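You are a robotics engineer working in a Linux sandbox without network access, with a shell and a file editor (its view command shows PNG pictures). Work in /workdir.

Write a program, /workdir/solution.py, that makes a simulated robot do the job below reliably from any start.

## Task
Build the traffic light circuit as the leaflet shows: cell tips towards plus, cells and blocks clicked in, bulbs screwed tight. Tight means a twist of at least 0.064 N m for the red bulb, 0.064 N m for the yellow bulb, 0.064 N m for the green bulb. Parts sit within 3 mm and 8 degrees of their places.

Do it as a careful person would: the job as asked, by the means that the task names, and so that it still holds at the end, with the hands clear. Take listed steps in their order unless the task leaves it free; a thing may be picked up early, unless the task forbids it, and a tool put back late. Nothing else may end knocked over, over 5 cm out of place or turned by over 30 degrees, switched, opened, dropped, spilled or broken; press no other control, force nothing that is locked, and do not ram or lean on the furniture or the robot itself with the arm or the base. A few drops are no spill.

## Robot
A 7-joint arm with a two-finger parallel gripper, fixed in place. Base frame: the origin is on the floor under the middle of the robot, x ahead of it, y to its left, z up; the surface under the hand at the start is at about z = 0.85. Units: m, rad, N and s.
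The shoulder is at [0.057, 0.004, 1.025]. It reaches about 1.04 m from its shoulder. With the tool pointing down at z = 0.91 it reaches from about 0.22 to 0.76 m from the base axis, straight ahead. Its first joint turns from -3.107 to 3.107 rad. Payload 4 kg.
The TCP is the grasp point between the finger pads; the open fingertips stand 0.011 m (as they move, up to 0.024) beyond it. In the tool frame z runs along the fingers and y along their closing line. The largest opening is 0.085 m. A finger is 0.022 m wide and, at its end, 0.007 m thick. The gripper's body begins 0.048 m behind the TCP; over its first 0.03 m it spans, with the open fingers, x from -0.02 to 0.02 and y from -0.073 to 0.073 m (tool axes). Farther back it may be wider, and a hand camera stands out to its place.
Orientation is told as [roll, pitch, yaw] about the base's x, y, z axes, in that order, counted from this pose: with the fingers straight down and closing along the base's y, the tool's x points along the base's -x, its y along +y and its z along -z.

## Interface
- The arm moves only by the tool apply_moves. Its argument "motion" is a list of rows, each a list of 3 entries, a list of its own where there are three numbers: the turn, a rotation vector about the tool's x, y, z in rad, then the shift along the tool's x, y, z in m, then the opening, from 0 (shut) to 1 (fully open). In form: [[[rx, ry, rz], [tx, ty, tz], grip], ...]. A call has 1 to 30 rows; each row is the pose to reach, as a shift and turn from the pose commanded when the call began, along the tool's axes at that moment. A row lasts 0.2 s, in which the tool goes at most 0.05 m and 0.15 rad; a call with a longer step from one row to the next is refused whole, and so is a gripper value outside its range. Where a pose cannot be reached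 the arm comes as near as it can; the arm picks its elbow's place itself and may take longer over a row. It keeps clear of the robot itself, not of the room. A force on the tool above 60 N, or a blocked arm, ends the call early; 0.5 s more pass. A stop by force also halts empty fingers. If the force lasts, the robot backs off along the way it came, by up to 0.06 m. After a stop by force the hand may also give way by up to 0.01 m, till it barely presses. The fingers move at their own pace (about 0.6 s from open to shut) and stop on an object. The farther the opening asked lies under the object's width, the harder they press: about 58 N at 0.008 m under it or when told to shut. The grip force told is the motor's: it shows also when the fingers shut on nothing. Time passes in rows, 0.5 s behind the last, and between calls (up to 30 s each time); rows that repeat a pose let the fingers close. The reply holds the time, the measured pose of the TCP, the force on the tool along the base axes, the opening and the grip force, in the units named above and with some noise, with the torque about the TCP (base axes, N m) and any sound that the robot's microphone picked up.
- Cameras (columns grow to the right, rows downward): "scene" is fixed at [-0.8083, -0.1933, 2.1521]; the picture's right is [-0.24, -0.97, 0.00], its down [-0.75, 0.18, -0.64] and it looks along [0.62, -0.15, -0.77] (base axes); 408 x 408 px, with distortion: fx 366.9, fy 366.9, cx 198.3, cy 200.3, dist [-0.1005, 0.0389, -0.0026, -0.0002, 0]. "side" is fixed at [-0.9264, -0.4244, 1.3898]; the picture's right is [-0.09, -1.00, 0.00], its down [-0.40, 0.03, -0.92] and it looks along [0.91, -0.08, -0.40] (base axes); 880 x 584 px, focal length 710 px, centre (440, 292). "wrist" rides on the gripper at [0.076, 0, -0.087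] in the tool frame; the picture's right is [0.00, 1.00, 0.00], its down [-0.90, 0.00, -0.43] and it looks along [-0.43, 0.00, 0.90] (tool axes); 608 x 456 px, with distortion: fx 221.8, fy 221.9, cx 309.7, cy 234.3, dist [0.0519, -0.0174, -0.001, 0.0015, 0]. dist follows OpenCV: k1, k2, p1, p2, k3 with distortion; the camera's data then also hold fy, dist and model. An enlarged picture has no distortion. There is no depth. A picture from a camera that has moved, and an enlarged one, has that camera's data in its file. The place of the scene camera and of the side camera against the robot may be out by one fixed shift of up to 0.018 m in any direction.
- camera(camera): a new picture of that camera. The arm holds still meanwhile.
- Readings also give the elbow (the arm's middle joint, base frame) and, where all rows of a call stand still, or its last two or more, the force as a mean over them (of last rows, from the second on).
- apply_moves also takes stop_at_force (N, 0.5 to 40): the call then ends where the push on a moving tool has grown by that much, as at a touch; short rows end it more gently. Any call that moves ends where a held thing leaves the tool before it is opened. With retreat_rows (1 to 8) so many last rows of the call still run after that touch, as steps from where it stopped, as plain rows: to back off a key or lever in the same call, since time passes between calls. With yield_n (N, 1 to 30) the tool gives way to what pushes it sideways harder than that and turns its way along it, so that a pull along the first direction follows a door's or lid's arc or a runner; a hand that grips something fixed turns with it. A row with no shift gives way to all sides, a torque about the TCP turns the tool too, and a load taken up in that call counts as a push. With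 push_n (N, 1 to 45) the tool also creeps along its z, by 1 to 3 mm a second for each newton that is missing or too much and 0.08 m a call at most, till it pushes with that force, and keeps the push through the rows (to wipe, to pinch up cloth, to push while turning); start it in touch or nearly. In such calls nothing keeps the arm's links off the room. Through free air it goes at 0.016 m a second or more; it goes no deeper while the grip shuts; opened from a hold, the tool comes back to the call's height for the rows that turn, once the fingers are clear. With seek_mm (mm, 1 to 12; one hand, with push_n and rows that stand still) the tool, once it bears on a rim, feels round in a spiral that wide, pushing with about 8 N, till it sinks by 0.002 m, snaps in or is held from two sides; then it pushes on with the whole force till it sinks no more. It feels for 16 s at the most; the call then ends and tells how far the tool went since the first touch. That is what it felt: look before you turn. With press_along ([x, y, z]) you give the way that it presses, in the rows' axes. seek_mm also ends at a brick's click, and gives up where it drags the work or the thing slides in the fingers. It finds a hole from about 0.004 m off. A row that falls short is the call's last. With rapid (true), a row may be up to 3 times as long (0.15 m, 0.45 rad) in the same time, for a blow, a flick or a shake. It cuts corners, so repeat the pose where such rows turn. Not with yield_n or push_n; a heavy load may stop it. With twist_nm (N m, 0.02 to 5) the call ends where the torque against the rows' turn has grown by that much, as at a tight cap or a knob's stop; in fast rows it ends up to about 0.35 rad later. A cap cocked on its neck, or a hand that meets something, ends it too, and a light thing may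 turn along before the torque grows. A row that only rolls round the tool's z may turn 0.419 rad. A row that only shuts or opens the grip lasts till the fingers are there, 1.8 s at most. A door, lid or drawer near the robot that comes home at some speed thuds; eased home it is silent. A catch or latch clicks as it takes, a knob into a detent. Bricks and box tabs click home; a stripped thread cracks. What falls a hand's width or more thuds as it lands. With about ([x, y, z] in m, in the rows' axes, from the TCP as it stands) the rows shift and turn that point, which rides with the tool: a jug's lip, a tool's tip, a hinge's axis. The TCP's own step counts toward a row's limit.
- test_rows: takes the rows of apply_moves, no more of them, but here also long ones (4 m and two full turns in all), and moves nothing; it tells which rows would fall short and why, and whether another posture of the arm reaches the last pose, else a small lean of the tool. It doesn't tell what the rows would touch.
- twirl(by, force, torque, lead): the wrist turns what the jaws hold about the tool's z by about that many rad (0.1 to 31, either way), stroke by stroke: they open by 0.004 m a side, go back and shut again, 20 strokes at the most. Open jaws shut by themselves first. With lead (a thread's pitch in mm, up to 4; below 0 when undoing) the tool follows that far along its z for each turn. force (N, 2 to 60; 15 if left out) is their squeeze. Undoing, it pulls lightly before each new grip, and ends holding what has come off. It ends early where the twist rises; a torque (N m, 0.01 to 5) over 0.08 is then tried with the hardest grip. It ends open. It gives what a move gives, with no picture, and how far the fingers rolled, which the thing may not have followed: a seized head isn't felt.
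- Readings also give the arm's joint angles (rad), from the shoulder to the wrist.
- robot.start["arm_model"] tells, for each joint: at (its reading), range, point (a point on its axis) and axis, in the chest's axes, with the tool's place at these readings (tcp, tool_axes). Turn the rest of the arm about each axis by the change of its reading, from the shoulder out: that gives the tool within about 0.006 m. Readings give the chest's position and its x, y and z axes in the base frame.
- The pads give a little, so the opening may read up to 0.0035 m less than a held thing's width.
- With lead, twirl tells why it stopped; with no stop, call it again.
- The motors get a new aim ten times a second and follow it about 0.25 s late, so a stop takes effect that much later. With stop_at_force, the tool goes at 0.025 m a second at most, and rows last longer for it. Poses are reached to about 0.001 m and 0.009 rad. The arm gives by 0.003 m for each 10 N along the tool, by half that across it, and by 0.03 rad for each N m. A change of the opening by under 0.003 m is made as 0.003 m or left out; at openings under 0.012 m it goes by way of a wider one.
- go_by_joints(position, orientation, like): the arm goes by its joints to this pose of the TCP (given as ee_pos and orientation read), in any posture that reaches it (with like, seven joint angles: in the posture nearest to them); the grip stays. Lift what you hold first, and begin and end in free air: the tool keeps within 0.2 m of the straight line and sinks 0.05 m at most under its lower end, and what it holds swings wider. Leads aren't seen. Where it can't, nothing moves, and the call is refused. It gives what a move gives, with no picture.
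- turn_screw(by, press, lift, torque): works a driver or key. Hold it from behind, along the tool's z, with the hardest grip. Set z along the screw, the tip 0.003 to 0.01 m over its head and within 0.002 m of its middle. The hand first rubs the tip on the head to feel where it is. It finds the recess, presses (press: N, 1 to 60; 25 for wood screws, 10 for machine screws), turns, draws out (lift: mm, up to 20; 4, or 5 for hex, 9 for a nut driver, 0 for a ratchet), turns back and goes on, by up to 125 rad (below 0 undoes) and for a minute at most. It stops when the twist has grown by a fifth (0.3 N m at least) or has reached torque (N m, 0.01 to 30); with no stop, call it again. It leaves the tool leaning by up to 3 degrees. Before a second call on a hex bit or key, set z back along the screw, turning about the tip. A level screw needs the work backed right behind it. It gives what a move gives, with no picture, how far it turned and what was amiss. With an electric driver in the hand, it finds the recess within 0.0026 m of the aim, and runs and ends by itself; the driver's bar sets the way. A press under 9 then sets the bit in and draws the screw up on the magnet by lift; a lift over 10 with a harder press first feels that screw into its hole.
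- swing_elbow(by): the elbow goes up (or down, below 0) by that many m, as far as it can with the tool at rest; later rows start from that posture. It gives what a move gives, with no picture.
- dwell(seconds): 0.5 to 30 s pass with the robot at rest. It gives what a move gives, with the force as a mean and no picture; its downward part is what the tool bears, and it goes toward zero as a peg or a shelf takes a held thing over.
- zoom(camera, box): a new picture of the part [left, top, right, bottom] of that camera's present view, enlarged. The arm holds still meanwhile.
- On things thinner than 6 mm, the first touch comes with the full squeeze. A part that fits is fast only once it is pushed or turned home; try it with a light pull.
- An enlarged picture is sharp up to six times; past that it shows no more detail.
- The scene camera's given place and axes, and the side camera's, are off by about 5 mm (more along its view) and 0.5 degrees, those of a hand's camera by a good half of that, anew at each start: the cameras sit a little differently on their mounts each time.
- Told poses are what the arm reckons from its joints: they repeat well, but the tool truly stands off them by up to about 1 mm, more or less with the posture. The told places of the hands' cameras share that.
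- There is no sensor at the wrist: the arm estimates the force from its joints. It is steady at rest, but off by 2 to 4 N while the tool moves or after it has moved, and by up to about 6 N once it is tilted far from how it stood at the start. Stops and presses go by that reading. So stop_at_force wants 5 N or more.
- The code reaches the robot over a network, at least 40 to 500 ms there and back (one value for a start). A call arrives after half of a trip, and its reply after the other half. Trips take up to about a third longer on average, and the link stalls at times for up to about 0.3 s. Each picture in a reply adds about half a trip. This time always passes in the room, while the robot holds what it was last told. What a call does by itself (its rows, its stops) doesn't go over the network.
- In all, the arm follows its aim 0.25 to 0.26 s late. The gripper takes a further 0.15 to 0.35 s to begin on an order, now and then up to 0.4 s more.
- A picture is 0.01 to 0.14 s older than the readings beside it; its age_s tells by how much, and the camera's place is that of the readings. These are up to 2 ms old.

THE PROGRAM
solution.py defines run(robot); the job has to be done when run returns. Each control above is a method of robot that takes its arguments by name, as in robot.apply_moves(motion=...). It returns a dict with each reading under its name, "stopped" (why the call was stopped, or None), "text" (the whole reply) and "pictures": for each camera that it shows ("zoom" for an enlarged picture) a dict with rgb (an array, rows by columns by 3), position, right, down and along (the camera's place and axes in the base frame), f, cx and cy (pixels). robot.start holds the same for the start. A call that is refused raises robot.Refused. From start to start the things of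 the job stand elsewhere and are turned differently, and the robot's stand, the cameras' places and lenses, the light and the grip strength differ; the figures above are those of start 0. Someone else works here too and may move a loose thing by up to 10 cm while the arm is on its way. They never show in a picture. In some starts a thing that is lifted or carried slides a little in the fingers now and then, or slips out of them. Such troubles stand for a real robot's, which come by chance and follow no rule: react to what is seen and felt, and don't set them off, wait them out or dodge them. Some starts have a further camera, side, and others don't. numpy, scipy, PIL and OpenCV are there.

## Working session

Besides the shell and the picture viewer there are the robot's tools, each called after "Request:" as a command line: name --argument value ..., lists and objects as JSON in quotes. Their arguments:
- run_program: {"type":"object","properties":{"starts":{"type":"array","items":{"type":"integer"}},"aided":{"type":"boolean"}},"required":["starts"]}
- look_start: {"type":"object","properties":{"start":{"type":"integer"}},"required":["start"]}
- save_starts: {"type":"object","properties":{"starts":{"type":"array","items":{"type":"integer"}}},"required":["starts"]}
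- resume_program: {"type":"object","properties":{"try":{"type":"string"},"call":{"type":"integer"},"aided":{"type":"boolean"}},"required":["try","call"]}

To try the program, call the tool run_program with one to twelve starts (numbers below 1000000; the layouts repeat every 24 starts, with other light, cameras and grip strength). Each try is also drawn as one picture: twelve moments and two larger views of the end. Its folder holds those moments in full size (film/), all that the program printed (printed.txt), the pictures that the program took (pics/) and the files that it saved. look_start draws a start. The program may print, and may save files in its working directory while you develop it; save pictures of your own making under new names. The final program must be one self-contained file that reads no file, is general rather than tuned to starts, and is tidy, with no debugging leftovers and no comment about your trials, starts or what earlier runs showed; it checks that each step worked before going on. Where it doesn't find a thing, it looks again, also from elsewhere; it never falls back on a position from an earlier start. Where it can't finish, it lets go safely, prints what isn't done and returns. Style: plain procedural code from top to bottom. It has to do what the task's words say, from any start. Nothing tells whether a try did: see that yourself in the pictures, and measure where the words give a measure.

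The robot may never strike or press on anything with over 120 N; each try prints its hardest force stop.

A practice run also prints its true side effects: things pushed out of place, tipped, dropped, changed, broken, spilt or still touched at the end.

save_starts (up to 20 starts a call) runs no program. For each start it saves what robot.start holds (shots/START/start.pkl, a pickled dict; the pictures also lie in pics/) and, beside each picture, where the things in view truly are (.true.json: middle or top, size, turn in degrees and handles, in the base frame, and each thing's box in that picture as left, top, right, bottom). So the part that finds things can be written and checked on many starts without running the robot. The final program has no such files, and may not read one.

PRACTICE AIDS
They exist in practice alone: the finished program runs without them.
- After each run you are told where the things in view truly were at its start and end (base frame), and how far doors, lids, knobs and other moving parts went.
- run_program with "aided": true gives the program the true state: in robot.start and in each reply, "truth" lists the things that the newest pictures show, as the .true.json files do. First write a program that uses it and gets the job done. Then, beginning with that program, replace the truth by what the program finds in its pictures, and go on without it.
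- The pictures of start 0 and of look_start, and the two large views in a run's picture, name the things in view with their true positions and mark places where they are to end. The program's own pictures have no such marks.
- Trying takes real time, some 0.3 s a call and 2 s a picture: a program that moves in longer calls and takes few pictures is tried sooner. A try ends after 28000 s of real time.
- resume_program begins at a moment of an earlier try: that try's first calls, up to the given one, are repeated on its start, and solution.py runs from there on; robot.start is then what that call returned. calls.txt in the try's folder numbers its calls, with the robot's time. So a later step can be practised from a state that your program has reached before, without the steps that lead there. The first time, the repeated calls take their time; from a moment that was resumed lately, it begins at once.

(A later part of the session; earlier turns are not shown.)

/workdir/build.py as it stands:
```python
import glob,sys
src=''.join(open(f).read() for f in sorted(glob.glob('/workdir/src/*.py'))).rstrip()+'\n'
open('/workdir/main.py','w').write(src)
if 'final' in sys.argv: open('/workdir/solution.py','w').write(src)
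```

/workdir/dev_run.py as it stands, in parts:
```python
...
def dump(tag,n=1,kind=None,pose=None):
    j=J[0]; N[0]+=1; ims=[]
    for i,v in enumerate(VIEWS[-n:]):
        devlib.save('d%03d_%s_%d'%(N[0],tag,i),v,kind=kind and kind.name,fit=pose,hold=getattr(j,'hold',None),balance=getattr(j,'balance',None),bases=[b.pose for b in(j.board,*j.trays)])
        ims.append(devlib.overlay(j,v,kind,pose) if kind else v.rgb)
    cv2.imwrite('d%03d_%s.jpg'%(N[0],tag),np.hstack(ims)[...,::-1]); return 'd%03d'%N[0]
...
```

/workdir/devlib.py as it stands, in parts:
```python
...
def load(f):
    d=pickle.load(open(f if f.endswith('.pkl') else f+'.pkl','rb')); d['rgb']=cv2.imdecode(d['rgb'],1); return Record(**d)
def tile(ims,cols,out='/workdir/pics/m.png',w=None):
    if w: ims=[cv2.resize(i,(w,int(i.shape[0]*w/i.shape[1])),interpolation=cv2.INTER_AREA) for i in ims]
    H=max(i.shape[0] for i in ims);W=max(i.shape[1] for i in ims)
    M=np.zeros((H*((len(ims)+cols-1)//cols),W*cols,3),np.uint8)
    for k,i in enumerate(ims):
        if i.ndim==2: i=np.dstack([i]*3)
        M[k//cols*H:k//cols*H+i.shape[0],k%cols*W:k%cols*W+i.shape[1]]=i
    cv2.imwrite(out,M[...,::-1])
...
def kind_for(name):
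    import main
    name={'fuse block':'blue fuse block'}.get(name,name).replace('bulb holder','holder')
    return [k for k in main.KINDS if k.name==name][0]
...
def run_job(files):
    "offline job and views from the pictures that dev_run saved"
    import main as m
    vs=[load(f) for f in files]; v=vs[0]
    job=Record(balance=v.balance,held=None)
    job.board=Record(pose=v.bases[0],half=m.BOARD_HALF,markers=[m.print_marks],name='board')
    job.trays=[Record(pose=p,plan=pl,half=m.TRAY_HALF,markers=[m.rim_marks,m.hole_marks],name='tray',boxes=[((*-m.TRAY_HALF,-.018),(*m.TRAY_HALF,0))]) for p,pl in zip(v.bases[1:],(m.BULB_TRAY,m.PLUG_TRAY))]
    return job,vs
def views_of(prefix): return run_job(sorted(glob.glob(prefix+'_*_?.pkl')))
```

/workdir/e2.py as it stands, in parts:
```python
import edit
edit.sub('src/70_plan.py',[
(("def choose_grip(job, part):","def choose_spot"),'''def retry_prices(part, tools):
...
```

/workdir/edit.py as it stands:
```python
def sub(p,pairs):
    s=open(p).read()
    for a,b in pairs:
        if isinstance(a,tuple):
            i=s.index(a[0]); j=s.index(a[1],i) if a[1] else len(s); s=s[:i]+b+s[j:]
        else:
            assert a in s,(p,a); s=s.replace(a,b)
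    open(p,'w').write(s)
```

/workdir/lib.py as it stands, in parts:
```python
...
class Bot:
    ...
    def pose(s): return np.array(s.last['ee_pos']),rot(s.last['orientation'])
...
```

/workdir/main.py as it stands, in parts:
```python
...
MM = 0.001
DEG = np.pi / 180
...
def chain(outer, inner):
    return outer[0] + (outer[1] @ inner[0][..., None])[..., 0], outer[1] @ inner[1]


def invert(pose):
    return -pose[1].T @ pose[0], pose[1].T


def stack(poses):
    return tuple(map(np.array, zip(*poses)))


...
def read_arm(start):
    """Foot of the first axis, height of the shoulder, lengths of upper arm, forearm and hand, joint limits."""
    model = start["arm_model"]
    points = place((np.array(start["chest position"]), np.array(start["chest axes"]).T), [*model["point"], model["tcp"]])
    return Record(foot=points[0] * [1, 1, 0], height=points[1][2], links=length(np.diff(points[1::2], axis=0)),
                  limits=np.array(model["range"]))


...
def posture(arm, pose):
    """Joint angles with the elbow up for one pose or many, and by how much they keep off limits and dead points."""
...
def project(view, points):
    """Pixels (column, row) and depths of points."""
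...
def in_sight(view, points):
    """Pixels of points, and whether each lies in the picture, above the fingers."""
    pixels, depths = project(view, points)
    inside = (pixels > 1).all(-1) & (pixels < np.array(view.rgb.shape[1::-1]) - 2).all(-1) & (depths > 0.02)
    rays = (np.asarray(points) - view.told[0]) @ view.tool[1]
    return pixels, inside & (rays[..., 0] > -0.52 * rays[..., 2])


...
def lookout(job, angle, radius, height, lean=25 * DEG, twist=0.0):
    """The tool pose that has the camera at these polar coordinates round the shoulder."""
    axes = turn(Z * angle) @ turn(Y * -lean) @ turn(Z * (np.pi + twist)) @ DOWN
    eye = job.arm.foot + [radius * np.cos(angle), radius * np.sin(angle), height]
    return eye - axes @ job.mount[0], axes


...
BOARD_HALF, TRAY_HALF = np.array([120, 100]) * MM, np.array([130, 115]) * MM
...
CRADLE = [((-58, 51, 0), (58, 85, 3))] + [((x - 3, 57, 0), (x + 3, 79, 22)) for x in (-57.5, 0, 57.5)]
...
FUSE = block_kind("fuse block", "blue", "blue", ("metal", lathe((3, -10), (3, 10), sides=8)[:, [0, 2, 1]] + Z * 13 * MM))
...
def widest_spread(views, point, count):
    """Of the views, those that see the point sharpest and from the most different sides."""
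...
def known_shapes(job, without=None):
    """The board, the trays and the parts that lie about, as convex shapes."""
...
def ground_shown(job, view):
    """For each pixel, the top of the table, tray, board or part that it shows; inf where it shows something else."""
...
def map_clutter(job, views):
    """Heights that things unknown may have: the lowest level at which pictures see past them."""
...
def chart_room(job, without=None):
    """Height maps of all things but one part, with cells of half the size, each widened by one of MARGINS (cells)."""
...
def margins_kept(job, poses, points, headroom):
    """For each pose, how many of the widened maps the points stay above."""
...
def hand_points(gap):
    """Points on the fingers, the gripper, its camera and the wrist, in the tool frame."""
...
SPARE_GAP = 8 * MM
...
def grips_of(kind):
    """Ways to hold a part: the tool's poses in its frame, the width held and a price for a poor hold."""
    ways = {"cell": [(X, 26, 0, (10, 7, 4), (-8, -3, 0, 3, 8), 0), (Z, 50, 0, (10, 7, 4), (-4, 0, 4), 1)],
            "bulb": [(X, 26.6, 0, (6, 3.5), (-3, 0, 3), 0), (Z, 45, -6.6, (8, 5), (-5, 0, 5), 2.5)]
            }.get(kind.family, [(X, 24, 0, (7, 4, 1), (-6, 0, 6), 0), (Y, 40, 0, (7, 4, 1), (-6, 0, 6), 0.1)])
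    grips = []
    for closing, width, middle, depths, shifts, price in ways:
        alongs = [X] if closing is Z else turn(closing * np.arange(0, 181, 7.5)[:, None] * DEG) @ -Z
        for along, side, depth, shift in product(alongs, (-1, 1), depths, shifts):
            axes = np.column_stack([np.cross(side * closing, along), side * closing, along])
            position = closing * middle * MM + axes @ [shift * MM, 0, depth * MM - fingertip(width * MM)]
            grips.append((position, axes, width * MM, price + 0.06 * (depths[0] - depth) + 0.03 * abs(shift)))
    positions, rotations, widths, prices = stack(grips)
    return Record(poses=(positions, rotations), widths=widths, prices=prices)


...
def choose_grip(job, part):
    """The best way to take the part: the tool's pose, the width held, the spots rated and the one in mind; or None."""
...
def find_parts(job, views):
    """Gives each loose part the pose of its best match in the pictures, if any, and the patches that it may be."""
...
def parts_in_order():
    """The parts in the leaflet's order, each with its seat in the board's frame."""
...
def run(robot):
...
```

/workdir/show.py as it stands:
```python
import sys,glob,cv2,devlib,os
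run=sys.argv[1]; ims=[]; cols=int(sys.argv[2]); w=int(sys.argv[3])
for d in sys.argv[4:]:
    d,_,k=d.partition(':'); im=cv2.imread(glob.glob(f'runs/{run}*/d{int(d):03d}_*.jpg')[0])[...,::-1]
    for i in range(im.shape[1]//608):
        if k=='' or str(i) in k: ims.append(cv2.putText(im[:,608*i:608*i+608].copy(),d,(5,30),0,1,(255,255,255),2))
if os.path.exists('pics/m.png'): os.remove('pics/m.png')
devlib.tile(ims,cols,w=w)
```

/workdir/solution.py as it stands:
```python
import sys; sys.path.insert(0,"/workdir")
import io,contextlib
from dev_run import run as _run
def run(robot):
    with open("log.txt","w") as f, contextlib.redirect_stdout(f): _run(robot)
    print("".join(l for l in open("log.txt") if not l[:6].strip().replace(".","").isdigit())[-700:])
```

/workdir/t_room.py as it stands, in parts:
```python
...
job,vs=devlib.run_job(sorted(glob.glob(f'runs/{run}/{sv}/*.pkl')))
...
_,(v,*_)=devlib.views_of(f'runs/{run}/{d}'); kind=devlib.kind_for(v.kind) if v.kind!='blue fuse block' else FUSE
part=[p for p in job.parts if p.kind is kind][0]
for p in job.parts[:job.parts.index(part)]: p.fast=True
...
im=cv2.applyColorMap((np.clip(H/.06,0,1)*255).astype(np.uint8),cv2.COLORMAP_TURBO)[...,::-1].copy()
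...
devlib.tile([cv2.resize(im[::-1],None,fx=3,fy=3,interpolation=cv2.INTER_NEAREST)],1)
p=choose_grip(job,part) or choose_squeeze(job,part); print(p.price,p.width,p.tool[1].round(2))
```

```bash
cd /workdir; cat > lg.sh <<'E'
#!/bin/sh
# compact log: lg.sh RUN [from] [to]
awk -v a=${2:-0} -v b=${3:-99999} '{t=($1+0>0)?$1+0:t} t>=a&&t<=b' runs/$1/log.txt | grep -v -E "refit|  spot|took|hand sh.* \[0.0, 0.0, 0.0\]|twist" | sed -E 's/^ *([0-9]+)\.[0-9] +/\1 /; s/, /,/g; s/\.0\b//g; s/look_for/LF/; s/ block//; s/  +/ /g; s/the twist at the wrist rose to the torque asked for/T/; s/stopped in row 2: //' | cut -c1-120
E
chmod +x lg.sh; tail -1 runs/022_start3/log.txt runs/022_start5/log.txt 2>/dev/null || for r in 3 5; do tail -n1 runs/022_start$r/log.txt; done; ./lg.sh 022_start3 | grep -v -E "reached|seated.*True|pressed True"
```

```text
2204.9 cpu 194 wall 2388
2200.3 cpu 547 wall 2651
9 UNWIND from [-0.61,0.4,-1.16,1.35,0.36,1.62,2.64] to [0.11,-0.27,-0.02,1.62,-0.01,1.35,0.02]
46 calibrate 0.92 score 0.20 [430.3,-50.3,871] [1.4,-0.5,-1.4] [ 0.14 0.15 -0.08]
110 survey [[430.4,-340.4],[430.5,239.6]] missing []
155 LF round cell True sh0.93 v1170 tilt88 r0.45 [-0.3,0.2,1] err[0,0,-1] tt0 d001
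155 grip 1.2 w26 +2/0 m5 > fit
166 hand sh0.78 [-0.4,0.5,-0] [0,-0,-0] err[0,-1,0] tt0 d003
178 touch left 3.3 [2,-1,-6] 
188 seated round cell False fast c0.78 dz2.1 err[0,-1,-2] tt2 d005
200 inspect round cell in fast [0.1,1.2,1.5] 0deg sh0.80 c0.92 d006
213 LF round cell True sh0.89 v934 tilt88 r0.50 [-0.4,0.3,1.7] err[1,0,-1] tt0 d007
213 grip 1.2 w26 -2/0 m5 > fit
223 hand sh0.81 [-1,0,0.9] [0,0.2,-0] err[0,0,-1] tt0 d009
237 touch left -1 [-3,-1,-0] 
252 LF round cell True sh0.89 v1078 tilt89 r0.55 [-0.5,0.1,0.4] err[0,0,0] tt0 d011
252 grip 1.2 w26 +1/0 m5 > fit
round cell: it no longer lies as it did
269 LF round cell False sh0.02 v-114 tilt168 r0.51 [-26.8,27.7,15] d013
round cell: it is not where it was looked for
356 survey [[430.5,-340.3],[430.5,239.5]] missing []
405 LF round cell True sh0.91 v1108 tilt89 r0.59 [0.4,0.2,-0.6] err[1,-1,-1] tt52 d014
405 grip 1.2 w26 -1/0 m5 > fit
418 hand sh0.83 [-0.9,0.2,0.8] [0,-0,0] err[1,-1,-1] tt51 d016
431 touch left -1 [-2,-1,-1] 
447 LF round cell True sh0.91 v1063 tilt88 r0.55 [0.5,-0.5,0.6] err[1,-1,0] tt51 d018
447 grip 1.2 w26 +2/0 m5 > fit
458 hand sh0.79 [-0.3,0.6,0.7] [0,-0.4,-0] err[1,-1,0] tt51 d020
470 touch left 5 [-1,-3,-4] 
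492 LF blue fuse True sh0.88 v853 tilt90 r0.63 [-0.4,0.2,1.6] err[1,-1,0] tt90 d023
492 grip 4.3 w40 -1/1 m5 > lay
509 hand sh0.49 [0.1,0.8,3.8] [0,-55.6,0.2] err[0,-3,-5] tt90 d025
537 touch left 1.2 [-2,-2,-1] 
552 LF blue fuse True sh0.89 v858 tilt151 r0.55 [2.3,1.5,1] err[1,0,0] tt151 d027
552 grip 4.9 w40 +39/0 m5 > lay
564 hand sh0.87 [0,1.2,1] [0,0.3,0] err[0,-2,-1] tt151 d029
575 touch left -0.6 [-3,-1,1] 
588 LF blue fuse True sh0.86 v753 tilt90 r0.55 [-0.5,-0.8,0.4] err[1,-1,0] tt90 d031
588 grip 3 w40 +60/0 m5 > stand
609 hand sh0.70 [0,0.8,0.2] [-0,0,-0] err[0,-1,0] tt90 d033
628 touch left -0.2 [0,1,-1] 
643 LF blue fuse True sh0.96 v831 tilt0 r0.53 [-0,-0.6,-0.2] err[0,0,0] tt0 d035
643 grip 0 w24 +0/0 m5 > fit
657 hand sh0.71 [0.5,1.7,0.8] [0,0.1,0] err[-1,0,-1] tt0 d037
674 touch left 0.5 [-1,-1,1] 
696 LF red holder True sh0.71 v759 tilt89 r0.60 [-0.1,0.3,0.2] err[0,0,0] tt90 d040
696 grip 4.4 w40 +1/0 m5 > lay
712 hand sh0.83 [-0.5,0,0.9] [-0,-0.6,0] err[0,-1,-1] tt90 d042
725 touch left -1.1 [-1,-1,-0] 
739 LF red holder True sh0.79 v854 tilt90 r0.49 [-0.1,-0.1,1] err[0,0,0] tt90 d044
739 grip 2.9 w40 +53/0 m5 > stand
759 hand sh0.63 [-0.1,0.1,0.6] [-0.1,-0.3,0] err[1,-1,0] tt90 d046
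771 touch left -0.4 [-3,-0,1] 
786 LF red holder True sh0.87 v643 tilt0 r0.49 [0.1,-0.7,0.4] err[0,0,0] tt0 d048
786 grip 0 w24 -0/0 m5 > fit
798 hand sh0.82 [-0.3,-0.5,0.5] [-0.1,-0.3,0] err[0,-1,0] tt0 d050
809 touch left 9.6 [0,0,-0] 
827 SOUGHT left 2.7 [-2.1,-0.8,-6.9] 
833 seated red holder False fast c0.88 dz4.5 err[3,0,0] tt0 d052
843 inspect red holder in fast [0.4,0.1,-0.2] 1deg sh0.83 c0.96 d053
853 LF yellow holder True sh0.79 v865 tilt104 r0.52 [-0.3,0.7,0.4] err[0,0,0] tt105 d054
853 grip 4.9 w40 -7/2 m4 > lay
864 hand sh0.88 [-0.2,-0.4,1.3] [0,-0.6,-0] err[-1,0,-1] tt105 d056
882 touch left -0.4 [-2,-1,1] 
896 LF yellow holder True sh0.92 v1056 tilt90 r0.49 [0.1,-0.4,0.4] err[0,0,0] tt90 d058
896 grip 2.9 w40 +52/0 m5 > stand
917 hand sh0.63 [-0,0.3,0.2] [-0,-0.1,0] err[0,-1,0] tt90 d060
929 touch left -0.4 [-2,-0,2] 
944 LF yellow holder True sh0.98 v809 tilt0 r0.49 [0.1,-0.4,0.7] err[0,0,0] tt0 d062
944 grip 0 w24 +0/0 m5 > fit
956 hand sh0.70 [0.1,-0.1,0.5] [-0.1,-0.4,0] err[0,0,0] tt0 d064
963 hand sh0.76 [-0.5,0.1,5.9] [-0.1,0.2,-0.1] err[-1,0,-1] tt1 d065
967 touch left 9.7 [-2,-0,0] 
985 SOUGHT left 4.6 [-2.2,-0.4,-5.1] 
993 seated yellow holder False fast c0.89 dz2 err[1,0,0] tt0 d066
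1004 inspect yellow holder in fast [0.3,0.1,-0.2] 0deg sh0.83 c0.95 d067
1017 LF green holder True sh0.73 v970 tilt105 r0.40 [-0.6,0.4,-0.4] err[0,0,-1] tt106 d068
1017 grip 4 w40 -52/1 m5 > stand
1047 hand sh0.67 [-0.2,0.8,-0] [0,-0.4,0.1] err[0,-2,0] tt106 d070
1068 touch left 0.2 [-0,-2,-2] 
1081 LF green holder True sh0.77 v809 tilt90 r0.48 [-0.2,-0,-0.6] err[0,-1,0] tt90 d072
1081 grip 3 w40 +53/0 m5 > stand
1102 hand sh0.76 [-0.1,1.1,1] [-0.1,-0.2,0.1] err[0,-1,0] tt90 d074
1117 touch left -0.4 [-2,-0,1] 
1132 LF green holder True sh0.95 v705 tilt0 r0.45 [-0.3,-0.4,0.1] err[0,0,0] tt0 d076
1132 grip 0 w24 +0/0 m5 > fit
1145 hand sh0.84 [0.1,-1,0.3] [-0.2,-0.3,0] err[-1,-1,0] tt1 d078
1156 touch left 10.1 [-1,-0,-0] 
1164 SOUGHT left 9.7 [-1.3,-0.7,-0.4] it sank and bears again,or is held from t 
green holder: it does not go onto its place on the circuit board
1172 touch left 9.9 [-1,-0,1] 
1180 SOUGHT left 9.2 [-0.5,0.9,-0.7] it sank and bears again,or is held from t 
green holder: it does not go onto its place on the circuit board
1188 touch left 9.9 [-2,-0,1] 
1206 SOUGHT left 8 [0.6,-0.2,-1.9] 
green holder: it does not go onto its place on the circuit board
1214 touch left 10 [-2,-1,2] 
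1222 SOUGHT left 9.4 [-1.2,0.8,-0.6] it sank and bears again,or is held from t 
green holder: it does not go onto its place on the circuit board
1235 touch left 0.3 [-2,-2,1] 
1248 LF green holder True sh0.83 v633 tilt0 r0.45 [0,-0.3,0] err[-1,-1,0] tt0 d083
1248 grip 0 w24 +0/0 m5 > fit
1261 hand sh0.83 [-0.1,-0.3,0.4] [-0.1,-0.4,-0] err[-1,-1,0] tt0 d085
1273 touch left 7.1 [1,-2,-3] 
1296 LF red bulb True sh0.73 v519 tilt93 r0.44 [-0.2,-0,-0.3] err[0,0,0] tt96 d088
1296 grip 8.8 w45 +3/3 m4 > lay
1312 hand sh0.37 [0.9,0.5,0.6] [-0,-0,0] err[1,-3,0] tt95 d090
1316 hand sh0.38 [-0.2,1.7,2.4] [-0.1,5.7,0.2] err[2,-1,-3] tt93 d091
1322 touch left -1.7 [-1,-1,1] 
1337 LF red bulb True sh0.83 v575 tilt94 r0.52 [1.3,0.2,1.6] err[1,-1,0] tt96 d092
1337 grip 2.6 w27 -34/0 m5 > stand
1358 hand sh0.59 [0.6,0.4,0.4] [-0,0,-0] err[-1,-1,-1] tt96 d094
1368 hand sh0.58 [0.9,0.1,0.1] [-0,-0.1,-0] err[1,0,1] tt2 d095
1373 touch left 0.5 [-3,0,2] 
1387 LF red bulb True sh0.64 v308 tilt4 r0.60 [-0,-0.6,0.4] err[1,0,-1] tt0 d096
1387 grip 0 w27 +0/0 m5 > fit
1402 hand sh0.43 [0.1,1.4,1.5] [0,-13.4,0] err[0,-3,-2] tt0 d098
1408 hand sh0.72 [0.1,-1.5,0.9] [-0.1,18.8,-0] err[0,1,-1] tt15 d099
red bulb: it has slid in the fingers
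1416 touch left 8 [-1,-2,-1] 
1422 SOUGHT left 3.7 [0.3,3.9,-7.3] it sank and bears again,or is held from t 
1523 LF yellow bulb True sh0.75 v656 tilt73 r0.55 [0.7,0.6,-1.8] err[0,0,0] tt73 d103
1523 grip 12.5 w45 +4/4 m2 > lay
1534 hand sh0.63 [0.7,0.9,0.3] [0,0,-0] err[1,-1,2] tt74 d105
1542 hand sh0.57 [0.1,-0.2,-0.1] [0.2,10.6,-0.1] err[1,-2,2] tt78 d106
yellow bulb: it has slid in the fingers
1550 touch left 0.4 [-1,-1,0] 
1563 LF yellow bulb True sh0.77 v657 tilt75 r0.55 [-2.5,-0.4,-0.3] err[0,-1,0] tt73 d108
1563 grip 2 w27 +60/0 m5 > fit
1580 hand sh0.48 [0.3,1,0.1] [-0,0,0] err[0,-1,0] tt73 d110
1591 touch left 7.2 [-5,1,1] 
1694 LF green bulb True sh0.77 v729 tilt94 r0.43 [-0.6,0.7,0.5] err[0,-1,0] tt96 d114
1694 grip 8.8 w45 +4/4 m4 > lay
1708 hand sh0.57 [0.2,0.9,0.4] [-0,-0,0] err[0,-3,-1] tt96 d116
1734 touch left -0 [-1,0,2] 
1750 LF green bulb True sh0.89 v699 tilt94 r0.55 [0.9,-0.1,-0.3] err[0,0,-1] tt96 d118
1750 grip 2.6 w27 -34/0 m5 > stand
1771 hand sh0.76 [0.3,0.7,-0.3] [-0,-0.1,-0] err[-1,-1,0] tt96 d120
1781 hand sh0.60 [-0.8,0.1,4.4] [-0,16,0] err[6,1,-2] tt2 d121
green bulb: it has slid in the fingers
1789 touch left 8.8 [-3,1,1] 
1800 SOUGHT left -7.3 [-0.6,3.1,-16.1] it sank and bears again,or is held from t 
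1817 LF green bulb True sh0.94 v700 tilt84 r0.60 [2.7,-4.3,2.9] err[0,-1,0] tt85 d123
1817 grip 3.7 w27 +6/0 m5 > lay
1830 hand sh0.83 [-0.3,0.4,-0.6] [-0,-0.2,-0] err[0,0,0] tt85 d125
1840 touch left 0.2 [-0,0,0] 
1855 LF green bulb True sh0.86 v691 tilt95 r0.55 [1.3,0.5,-0.2] err[0,-1,0] tt96 d127
1855 grip 2.6 w27 -35/0 m5 > stand
1873 hand sh0.86 [0.7,-0.5,0.1] [-0,-0.1,-0] err[0,-1,0] tt96 d129
1881 hand sh0.64 [-1.3,0.2,6] [0,23.2,0] err[7,1,-3] tt1 d130
green bulb: it has slid in the fingers
1889 touch left 6.2 [-4,2,2] 
1904 LF green bulb True sh0.87 v687 tilt76 r0.60 [5.9,-1,-9.5] err[0,-1,0] tt76 d132
1904 grip 2.4 w27 -16/0 m5 > stand
1923 hand sh0.70 [0.3,-0.4,0.1] [-0,-0,-0] err[0,0,1] tt76 d134
1932 hand sh0.68 [-2.1,-0.1,6.3] [-0,15.8,0] err[5,1,-4] tt1 d135
green bulb: it has slid in the fingers
1940 touch left 7.2 [-2,1,3] 
1954 LF green bulb True sh0.87 v678 tilt83 r0.60 [1.4,0.9,-10.9] err[0,0,0] tt86 d137
1954 grip 3.7 w27 +7/0 m5 > lay
1966 hand sh0.84 [0.2,-0.4,0] [-0,-0.3,0] err[0,0,0] tt86 d139
1976 touch left 1.1 [-2,-2,0] 
1990 LF green bulb True sh0.82 v641 tilt95 r0.55 [-0.4,0.8,-1.3] err[0,-1,0] tt96 d141
1990 grip 2.6 w27 -35/0 m5 > stand
2010 hand sh0.86 [0.7,-0.6,0.1] [-0,-0.1,-0] err[0,-1,-1] tt96 d143
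2020 hand sh0.61 [-0.3,0.1,1.3] [-0,-3.7,-0] err[1,-1,0] tt1 d144
2025 touch left -0.8 [-4,1,1] 
2040 LF green bulb True sh0.61 v321 tilt5 r0.60 [-0.1,0.1,1.6] err[0,0,-1] tt0 d145
2040 grip 0 w27 +0/0 m5 > fit
2055 hand sh0.70 [0.2,0.7,0.7] [-0,-5.1,-0] err[0,-2,-1] tt0 d147
2077 touch left 0.9 [2,-1,1] 
2179 LF red button True sh0.82 v985 tilt109 r0.36 [-0.9,0,0.5] err[0,-1,0] tt110 d151
2179 grip 4.9 w40 -4/0 m4 > lay
2195 hand sh0.42 [-0.4,0,0.3] [-0,0.2,-0] err[1,-1,0] tt110 d153
CAP
2204 cpu 194 wall 2388
```

```bash
cd /workdir; ./lg.sh 022_start5 | grep -v -E "reached|seated.*True|pressed True|grip 0 " | awk '!(/LF/ && /True sh0.[789]/ && /err\[-?[01],-?[01],-?[01]\]/ && !/r0.8/)' | cut -c1-105 | awk 'NR<16 || NR>28'; python3 show.py 022_start3 4 300 120 121 129 130 134 135 098 099
```

```text
9 UNWIND from [0.06,0.24,0.48,1.43,-0.11,1.49,-2.73] to [-0.28,-0.27,0.01,1.62,0,1.35,-0]
42 calibrate 0.96 score 0.33 [479.3,-99.7,871] [1.3,-2.8,-3.3] [-0.04 0.02 -0.07]
86 survey [[479.5,-388.9],[459.8,202]] missing []
129 grip 1.2 w26 +2/0 m5 > fit
140 hand sh0.91 [-0,1,0.3] [0,-0.3,-0.1] err[-1,0,-1] tt0 d003
151 touch left 6.5 [0,1,-1] 
167 LF round cell True sh0.63 v740 tilt89 r0.81 [-0.7,-2,-1.5] err[0,0,-1] tt78 d006
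167 SQUEEZE None
round cell: there is no room for the hand to take it
184 SHORT n: row 5 (row 5: the arm would meet the robot's body; short by 0.028 m and 0.122 rad) [-1.4,-0.
186 SHORT n: row 2 (row 2: the arm would meet the robot's body; short by 0.037 m and 0.122 rad) [-1.4,-0.
193 UNWIND from [-1.45,-0.47,-0.62,1.36,-0.47,2.05,0.81] to [0.16,-0.26,-0,1.61,-0,1.36,0]
244 survey [[479.7,-388.9],[459.8,202.3]] missing ['green bulb']
292 LF round cell True sh0.53 v654 tilt91 r0.81 [4,-5.8,-13.7] err[0,1,-1] tt78 d007
292 SQUEEZE None
692 survey [[479.7,-388.9],[459.6,202]] missing ['round cell']
736 LF round cell True sh0.57 v692 tilt89 r0.81 [-1.9,-8.6,-11.3] err[0,1,-1] tt78 d011
736 SQUEEZE None
round cell: there is no room for the hand to take it
810 survey [[479.5,-388.9],[459.8,202]] missing []
855 LF round cell True sh0.44 v589 tilt93 r0.81 [-0.3,-1.4,-1.9] err[1,2,0] tt78 d012
855 grip 7.9 w26 +20/20 m2 > lay
868 hand sh0.39 [-0.2,0.8,0] [-0,-0.1,-0] err[1,2,1] tt69 d014
885 touch left 1.9 [-1,0,0] 
900 grip 1.2 w26 +1/0 m5 > fit
910 hand sh0.84 [0,0.2,0.1] [0,-0.1,-0.1] err[0,0,-1] tt54 d018
920 touch left 5.6 [1,-2,-2] 
948 hand sh0.77 [0.1,0.4,0.4] [0.1,5.1,-0.2] err[1,0,0] tt0 d023
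953 hand sh0.76 [0.1,-0,2.5] [0,0.6,-0.1] err[0,0,0] tt5 d024
956 touch left 13.2 [1,-0,-1] 
960 SOUGHT left 2.4 [0.9,-0.4,-10.8] it sank and bears again,or is held from t 
977 LF red holder True sh0.68 v538 tilt2 r0.50 [0.3,-0.1,0.1] err[-1,0,0] tt0 d026
987 hand sh0.78 [0.5,0.9,1] [0.1,-0.4,-0] err[-1,-1,-1] tt1 d028
996 touch left 9.6 [-1,-0,-0] 
1013 SOUGHT left 4.4 [-1.4,0.8,-5.2] 
1020 seated red holder False fast c0.90 dz2.7 err[2,0,0] tt0 d030
1027 inspect red holder in fast [0.3,0.1,-0.3] 1deg sh0.76 c0.95 d031
1044 hand sh0.73 [0.2,-0.4,0.4] [-0,-0.4,-0] err[0,0,0] tt0 d034
1053 touch left 5.2 [0,-0,-1] 
1079 hand sh0.80 [0.5,0.6,0.4] [0,-0.2,-0] err[-1,0,0] tt0 d039
1089 touch left 6.1 [2,-0,-6] 
1108 LF red bulb False sh0.51 v219 tilt10 r0.62 [-0.4,-0.4,0.1] d042
red bulb: it is not where it was looked for
1125 SHORT n: row 4 (row 4: the arm would meet the robot's body; short by 0.004 m and 0.017 rad) [-1.4,-0
1127 SHORT n: row 2 (row 2: the arm would meet the robot's body; short by 0.035 m and 0.122 rad) [-1.4,-0
1135 UNWIND from [-1.44,-0.46,-0.62,1.36,-0.46,2.04,0.79] to [0.13,-0.26,-0,1.61,-0.01,1.36,0.01]
1190 survey [[479.7,-389.1],[459.9,202]] missing ['green bulb']
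1234 LF red bulb True sh0.50 v266 tilt14 r0.62 [-1,-0.3,-0.2] err[0,0,0] tt0 d043
1246 hand sh0.49 [0.1,0.5,1.5] [0,-11.2,-0] err[-3,2,-1] tt0 d045
1253 hand sh0.78 [0.2,-1.6,-1.4] [-0.1,14.1,-0] err[0,0,1] tt11 d046
red bulb: it has slid in the fingers
1260 touch left 2.2 [2,-1,-1] 
1352 grip 3.9 w27 +1/0 m5 > lay
1362 hand sh0.36 [0.4,-0.1,0.7] [-0,0.2,0] err[-1,0,0] tt96 d052
1372 touch left 0.4 [-1,-0,-2] 
1384 grip 2.6 w27 -35/0 m5 > stand
1401 hand sh0.46 [-0.1,0.8,2.2] [-0,14,-0] err[-1,-1,-4] tt96 d056
1410 touch left 10.3 [-0,-3,2] 
1427 SOUGHT left -6.8 [8.3,0.4,-17.1] it sank and bears again,or is held from t 
1439 grip 3.7 w27 +3/0 m5 > lay
yellow bulb: it no longer lies as it did
1453 LF yellow bulb False None None d060
yellow bulb: it is not where it was looked for
1522 survey [[478.1,-390.1],[459.6,201.8]] missing []
1566 LF yellow bulb True sh0.61 v542 tilt95 r0.61 [-0.8,-0.5,1.8] err[-1,1,-1] tt96 d061
1566 grip 3.7 w27 +5/0 m5 > lay
1578 hand sh0.69 [-0.2,1.2,-0.4] [-0,-0.1,0] err[0,1,0] tt96 d063
1594 touch left -0.3 [-1,-0,-0] 
1606 grip 2.7 w27 -36/0 m5 > stand
1622 hand sh0.34 [-0.1,-0.4,12.5] [0,32.5,-0] err[-5,-4,-13] tt96 d067
1627 hand sh0.57 [-0.2,0.5,-5.7] [0,-0.7,-0] err[5,0,-7] tt33 d068
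1631 touch left 2.3 [-1,0,-0] 
1641 LF yellow bulb True sh0.61 v584 tilt86 r0.67 [1.7,1.5,-6.1] err[0,1,1] tt83 d069
1641 grip 3.7 w27 +4/0 m5 > lay
1654 hand sh0.52 [0.8,1.1,0.5] [0,0.1,-0.1] err[1,1,1] tt83 d071
1662 touch left 0.5 [1,-1,0] 
1675 grip 2.7 w27 -37/0 m5 > stand
1690 hand sh0.30 [-0,0.3,10] [0,28.3,0] err[-4,-3,-11] tt96 d075
1697 hand sh0.67 [-2.4,1,-3.7] [0,-14.5,0] err[2,0,-8] tt28 d076
yellow bulb: it has slid in the fingers
1705 touch left 5.4 [-1,-0,-3] 
1717 LF yellow bulb False sh0.38 v229 tilt98 r0.70 [34.2,1.2,1.5] d078
1728 LF yellow bulb False None None d079
1742 LF yellow bulb False yellow holder sh0.29 v528 tilt50 r0.65 [3,-8.4,23] d080
1753 LF yellow bulb False yellow holder sh0.24 v414 tilt5 r0.70 [2.7,-10.2,22] d081
1767 LF yellow bulb False sh0.07 v-89 tilt168 r0.68 [-5.3,0.7,-2.3] d082
yellow bulb: it is not where it was looked for
1784 SHORT n: row 6 (row 6: the arm would meet the robot's body; short by 0.024 m and 0.105 rad) [-1.5,-0
1787 SHORT n: row 1 (row 1: the arm would meet the robot's body; short by 0.023 m and 0 rad) [-1.4,-0.6,-
1789 SHORT n: row 1 (row 1: the arm would meet the robot's body; short by 0.024 m and 0 rad) [-1.4,-0.6,-
1797 UNWIND from [-1.44,-0.55,-0.62,1.44,-0.5,2.05,0.93] to [0.3,-0.26,0,1.61,-0,1.36,0.01]
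1847 survey [[478.2,-390.1],[459.7,201.9]] missing []
1890 LF yellow bulb True sh0.61 v577 tilt96 r0.70 [-0.2,0,1.9] err[0,1,0] tt96 d083
1890 grip 3.8 w27 +9/0 m5 > lay
1899 hand sh0.52 [0.9,-0.6,0] [-0,-0.1,0.1] err[1,0,0] tt96 d085
1908 touch left 0.8 [-0,0,1] 
1920 grip 2.6 w27 -35/0 m5 > stand
1936 hand sh0.38 [1.3,0.3,0.8] [-0,-0,-0] err[0,1,0] tt96 d089
1949 touch left 1.1 [-2,-2,0] 
1962 LF yellow bulb True sh0.60 v393 tilt5 r0.67 [-0.3,-0.3,-1.9] err[0,1,-1] tt0 d091
1976 hand sh0.62 [0.1,0.8,0.2] [-0,-0.1,0] err[0,1,-1] tt0 d093
1993 hand sh0.59 [0,0.3,-2.1] [0,1.1,0] err[-1,0,1] tt1 d094
1998 touch left 2 [-1,-0,-1] 
2091 grip 6.9 w45 +21/6 m4 > lay
2102 hand sh0.89 [-0.2,0.8,0.4] [0.1,-0,-0] err[-1,-1,0] tt96 d099
2111 touch left 0.2 [-1,-1,-1] 
2121 grip 2.6 w27 -35/0 m5 > stand
2140 hand sh0.84 [0.1,0.9,-0.5] [0,-0.1,0] err[0,1,0] tt96 d103
2149 hand sh0.69 [-0.7,-0,4.4] [0,16.8,0] err[5,0,-3] tt1 d104
green bulb: it has slid in the fingers
2155 touch left 8.6 [-1,-1,-0] 
2162 SOUGHT left 3.3 [4.7,2.2,-5.3] it sank and bears again,or is held from t 
2172 grip 3.7 w27 +5/0 m5 > lay
2182 hand sh0.82 [0.5,0.1,0.1] [-0,-0.2,-0] err[-1,0,0] tt96 d108
2190 touch left 0.3 [-2,0,-2] 
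CAP
2200 cpu 547 wall 2651
```

View /workdir/pics/m.png

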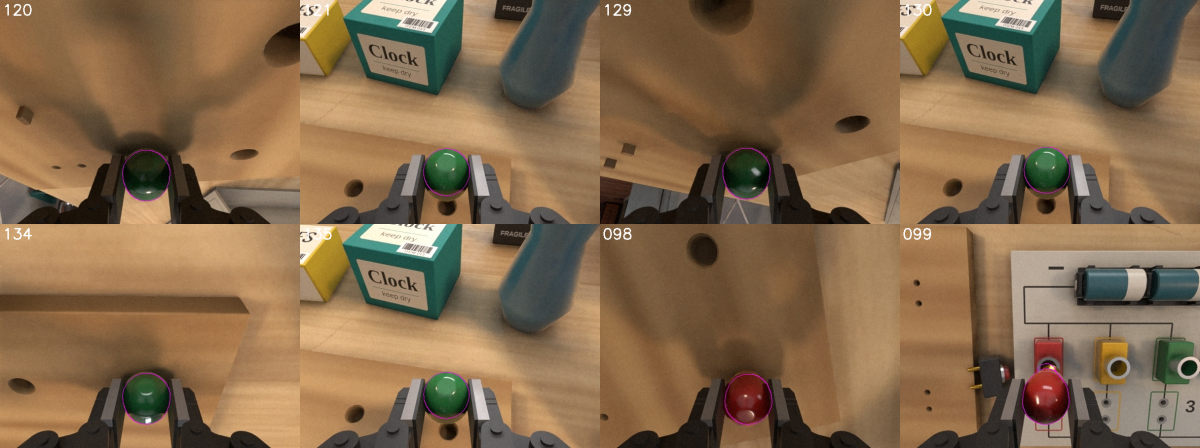

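```bash
cd /workdir; sed -i 's/^part=\[p for p in job.parts if p.kind is kind\]\[0\]/part=[p for p in job.parts if p.kind is kind][-1]/; s/print(p.price,p.width,p.tool\[1\].round(2))/print(p and (p.price,p.width,p.tool[1].round(2)))/; s/H\/.06/H\/.15/' t_room.py; python3 t_room.py 022_start5 sv1 d006; cp pics/m.png pics/a.png; python3 show.py 022_start5 3 420 006; python3 -c "
import cv2,numpy as np
a=cv2.imread('pics/a.png');b=cv2.imread('pics/m.png');a=cv2.resize(a,(b.shape[0],)*2);cv2.imwrite('pics/m.png',np.hstack([a,b]))"
```

```text
Traceback (most recent call last):
  File "/workdir/t_room.py", line 11, in <module>
    for p in job.parts[:job.parts.index(part)]: p.fast=True
                        ~~~~~~~~~~~~~~~^^^^^^
ValueError: The truth value of an array with more than one element is ambiguous. Use a.any() or a.all()
```

View /workdir/pics/m.png

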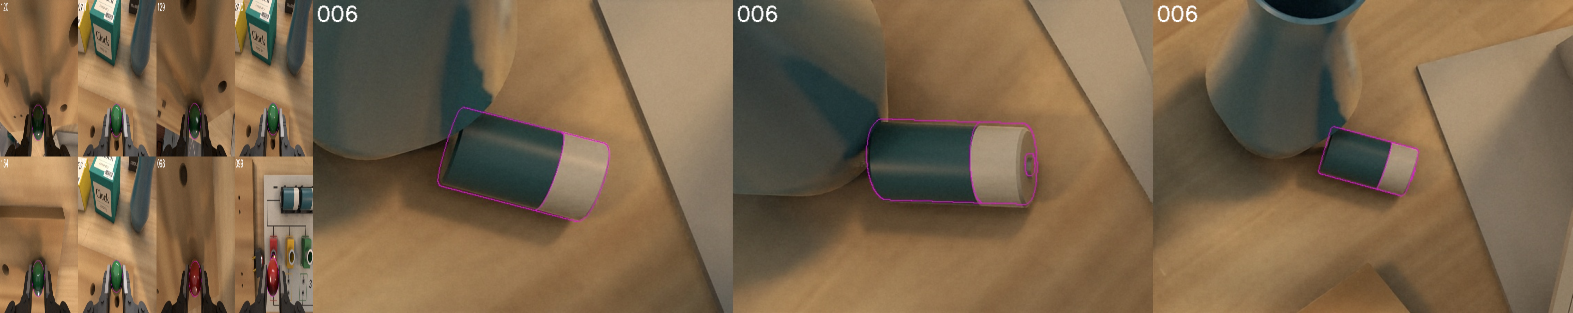

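```bash
cd /workdir; sed -i 's/job.parts\[:job.parts.index(part)\]/job.parts[:[q is part for q in job.parts].index(True)]/' t_room.py; cat >> t_room.py <<'E'
ims=[cv2.resize(im[::-1],None,fx=2.5,fy=2.5,interpolation=cv2.INTER_NEAREST)]
for v in widest_spread([w for w in job.far_views if in_sight(w,part.pose[0])[1]],part.pose[0],3):
    px=project(v,part.pose[0])[0].astype(int); g=np.isinf(ground_shown(job,v)); o=v.rgb.copy(); o[g!=np.roll(g,1,0)]=(255,0,255); o[g!=np.roll(g,1,1)]=(255,0,255)
    ims.append(cv2.resize(cv2.getRectSubPix(o,(116,116),tuple(map(float,px))),None,fx=3,fy=3))
devlib.tile(ims,4)
E
python3 t_room.py 022_start5 sv1 d006
```

```text
None
```

View /workdir/pics/m.png

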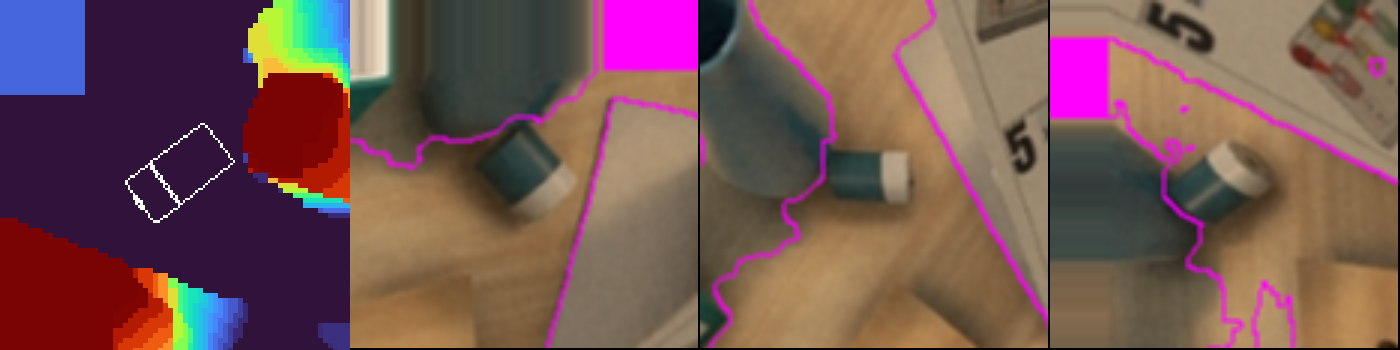

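```bash
cd /workdir; python3 - <<'E'
import json,glob
seen={}
for s in range(24):
    for f in glob.glob(f'shots/{s}/pics/*.true.json'):
        d=json.load(open(f)); d=d if isinstance(d,list) else d.get('things',d)
        for t in d:
            seen.setdefault(t['name'],{})[s]=(t.get('size'),t.get('centre'),t.get('tilt'))
for n,v in seen.items():
    if len(v)>=3 and not any(k in n for k in('bulb','block','cell','circuit')): print(n,len(v),list(v.values())[0][0],end=' | ')
print([ (s,x[1]) for n,v in seen.items() if 'leaf' in n for s,x in v.items()][:8])
E
python3 -c "
import cv2,numpy as np
a=cv2.imread('runs/022_start5/map1.jpg');b=cv2.imread('shots/5/pics/000_scene.png') if 0 else cv2.imread(sorted(__import__('glob').glob('shots/5/pics/*scene.png'))[0])
b=cv2.resize(b[90:290,60:360],None,fx=2.25,fy=2.25);H=min(a.shape[0],b.shape[0]);cv2.imwrite('pics/m.png',np.hstack([a[:H],b[:H]]))"
```

```text
parcel tape roll 5 [0.11, 0.105, 0.048] | board marker 13 [0.13, 0.018, 0.018] | big barcoded slide box 7 [0.14, 0.09, 0.055] | []
```

View /workdir/pics/m.png

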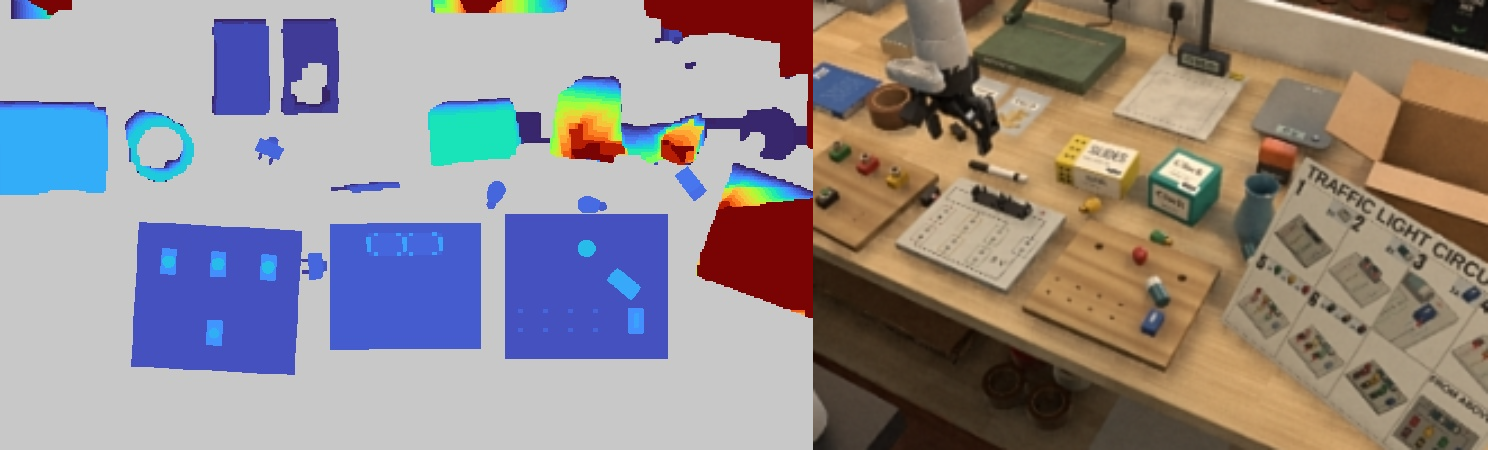

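```bash
cd /workdir; cat > t_room2.py <<'E'
import sys,glob,pickle,os,numpy as np,cv2,main as m,devlib
from main import *
def setup(run,sv,d):
    job,vs=devlib.run_job(sorted(glob.glob(f'runs/{run}/{sv}/*.pkl')))
    job.arm=read_arm(pickle.load(open('shots/%d/start.pkl'%(int(run.split('start')[1])%24),'rb')))
    job.board.boxes=[((*-BOARD_HALF,-.02),(*BOARD_HALF,0)),*np.array(CRADLE)*MM]
    for t in job.trays: t.boxes=t.boxes+[(n-.003,n+(.003,.003,.006)) for n in t.plan.nubs]
    job.parts=parts_in_order(); job.far_views=vs[0::2]; job.troubles=0
    _,(v,*_)=devlib.views_of(f'runs/{run}/{d}'); kind=devlib.kind_for(v.kind) if v.kind!='blue fuse block' else FUSE
    k=max(i for i,p in enumerate(job.parts) if p.kind is kind); part=job.parts[k]
    for p in job.parts[:k]: p.fast=True
    f=f'/tmp/room_{run}_{sv}_{d}.pk'
    if os.path.exists(f):
        job.clutter,P=pickle.load(open(f,'rb'))
        for p,q in zip(job.parts,P): p.pose=q
    else:
        find_parts(job,vs[1::2]); part.pose=v.fit; job.surveyed=known_shapes(job); job.clutter=map_clutter(job,job.far_views); pickle.dump((job.clutter,[p.pose for p in job.parts]),open(f,'wb'))
    chart_room(job,part); return job,part
def desc(tool):
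    t=np.degrees(np.arccos(min(1,-tool[1][2,2]))); return '%+.0f/%.0f'%(t*(1 if tool[1][2,0]>=0 else -1),np.degrees(np.arcsin(abs(tool[1][2,1]))))
if __name__=='__main__':
  for a in sys.argv[2:]:
    job,part=setup(sys.argv[1],*a.split(':')); p=choose_grip(job,part)
    print(a,p and ('%.1f w%.0f %s m%d'%(p.price,p.width*1000,desc(p.tool),margins_kept(job,stack([p.tool]),hand_points(p.width+SPARE_GAP),.0014)[0]),(chain(invert(p.tool),part.pose)[0]*1000).round(),'spare %.2f'%posture(job.arm,p.tool)[1]))
E
python3 - <<'E'
import edit
edit.sub('src/70_plan.py',[("(10, 7, 4), (-8, -3, 0, 3, 8), 0)","(10, 7, 4), (-17, -12, -7, -3, 0, 3, 7, 12, 17), 0)")])
E
python3 build.py; python3 t_room2.py 022_start5 sv1:d006 sv2:d007 sv3:d008 sv4:d009 sv5:d010 sv6:d011 sv7:d012
```

```text
sv1:d006 ('7.6 w26 +25/20 m3', array([-17.,   0.,  20.]), 'spare 0.43')
sv2:d007 ('10.2 w26 +24/19 m2', array([-17.,   0.,  20.]), 'spare 0.35')
sv3:d008 ('10.1 w26 +23/20 m2', array([-12.,   0.,  20.]), 'spare 0.36')
sv4:d009 ('7.5 w26 +25/20 m3', array([-17.,   0.,  20.]), 'spare 0.43')
sv5:d010 ('10.2 w26 +23/20 m2', array([-17.,   0.,  20.]), 'spare 0.35')
sv6:d011 ('8.3 w26 +24/20 m2', array([-17.,   0.,  20.]), 'spare 0.35')
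sv7:d012 ('5.3 w26 +23/20 m3', array([-12.,  -0.,  20.]), 'spare 0.33')
```

```bash
cd /workdir; ls runs/022_start5/d060* runs/022_start5/d079*; python3 - <<'E'
import pickle,numpy as np,devlib
from main import *
np.set_printoptions(precision=2,suppress=True)
job=Record(arm=read_arm(pickle.load(open('shots/5/start.pkl','rb'))),mount=(np.array([.076,0,-.087]),np.eye(3)))
for r,lean,h in((.29,8,1.33),(.30,12,1.30),(.31,12,1.28),(.30,14,1.28),(.42,15,1.33),(.6,15,1.33),(.36,25,1.33)):
    j,s=posture(job.arm,lookout(job,0,r,h,lean*DEG)); print(r,lean,h,j,'%.2f'%s)
for d in('d060','d079'):
    j,vs=devlib.views_of('runs/022_start5/'+d); print([ (v.pose[0].round(2).tolist()) for v in vs])
E
grep -A3 "^ *1439" runs/022_start5/log.txt | cut -c1-120; python3 show.py 022_start5 3 330 060 079
```

```text
runs/022_start5/d060_look.jpg
runs/022_start5/d060_look_0.pkl
runs/022_start5/d060_look_1.pkl
runs/022_start5/d060_look_2.pkl
runs/022_start5/d079_look.jpg
runs/022_start5/d079_look_0.pkl
runs/022_start5/d079_look_1.pkl
runs/022_start5/d079_look_2.pkl
0.29 8 1.33 [ 0.   -0.27  0.    1.48  0.    1.79 -0.  ] 0.11
0.3 12 1.3 [ 0.   -0.3   0.    1.63  0.    1.6  -0.  ] 0.19
0.31 12 1.28 [ 0.   -0.29  0.    1.69  0.    1.53 -0.  ] 0.22
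0.3 14 1.28 [ 0.   -0.33  0.    1.73  0.    1.5  -0.  ] 0.17
0.42 15 1.33 [ 0.   -0.04  0.    1.35  0.    1.57 -0.  ] 0.33
0.6 15 1.33 [ 0.    0.44  0.    0.74  0.    1.7  -0.  ] 0.19
0.36 25 1.33 [ 0.   -0.26  0.    1.61  0.    1.35 -0.  ] 0.24
[[0.58, -0.45, 1.15], [0.42, -0.47, 1.15], [0.49, -0.33, 1.22]]
[[0.55, -0.36, 1.15], [0.37, -0.46, 1.15], [0.53, -0.49, 1.15]]
1439.3 look_for yellow bulb True  sh0.71 v629 tilt95 r0.69 [12.4, 1.3, 4.4] err[0, 1, 0] tt96 d058
1439.3   grip 3.7 w27 +3/0 m5 > lay
yellow bulb: it no longer lies as it did
1453.9 look_for yellow bulb False None None  d060
yellow bulb: it is not where it was looked for
```

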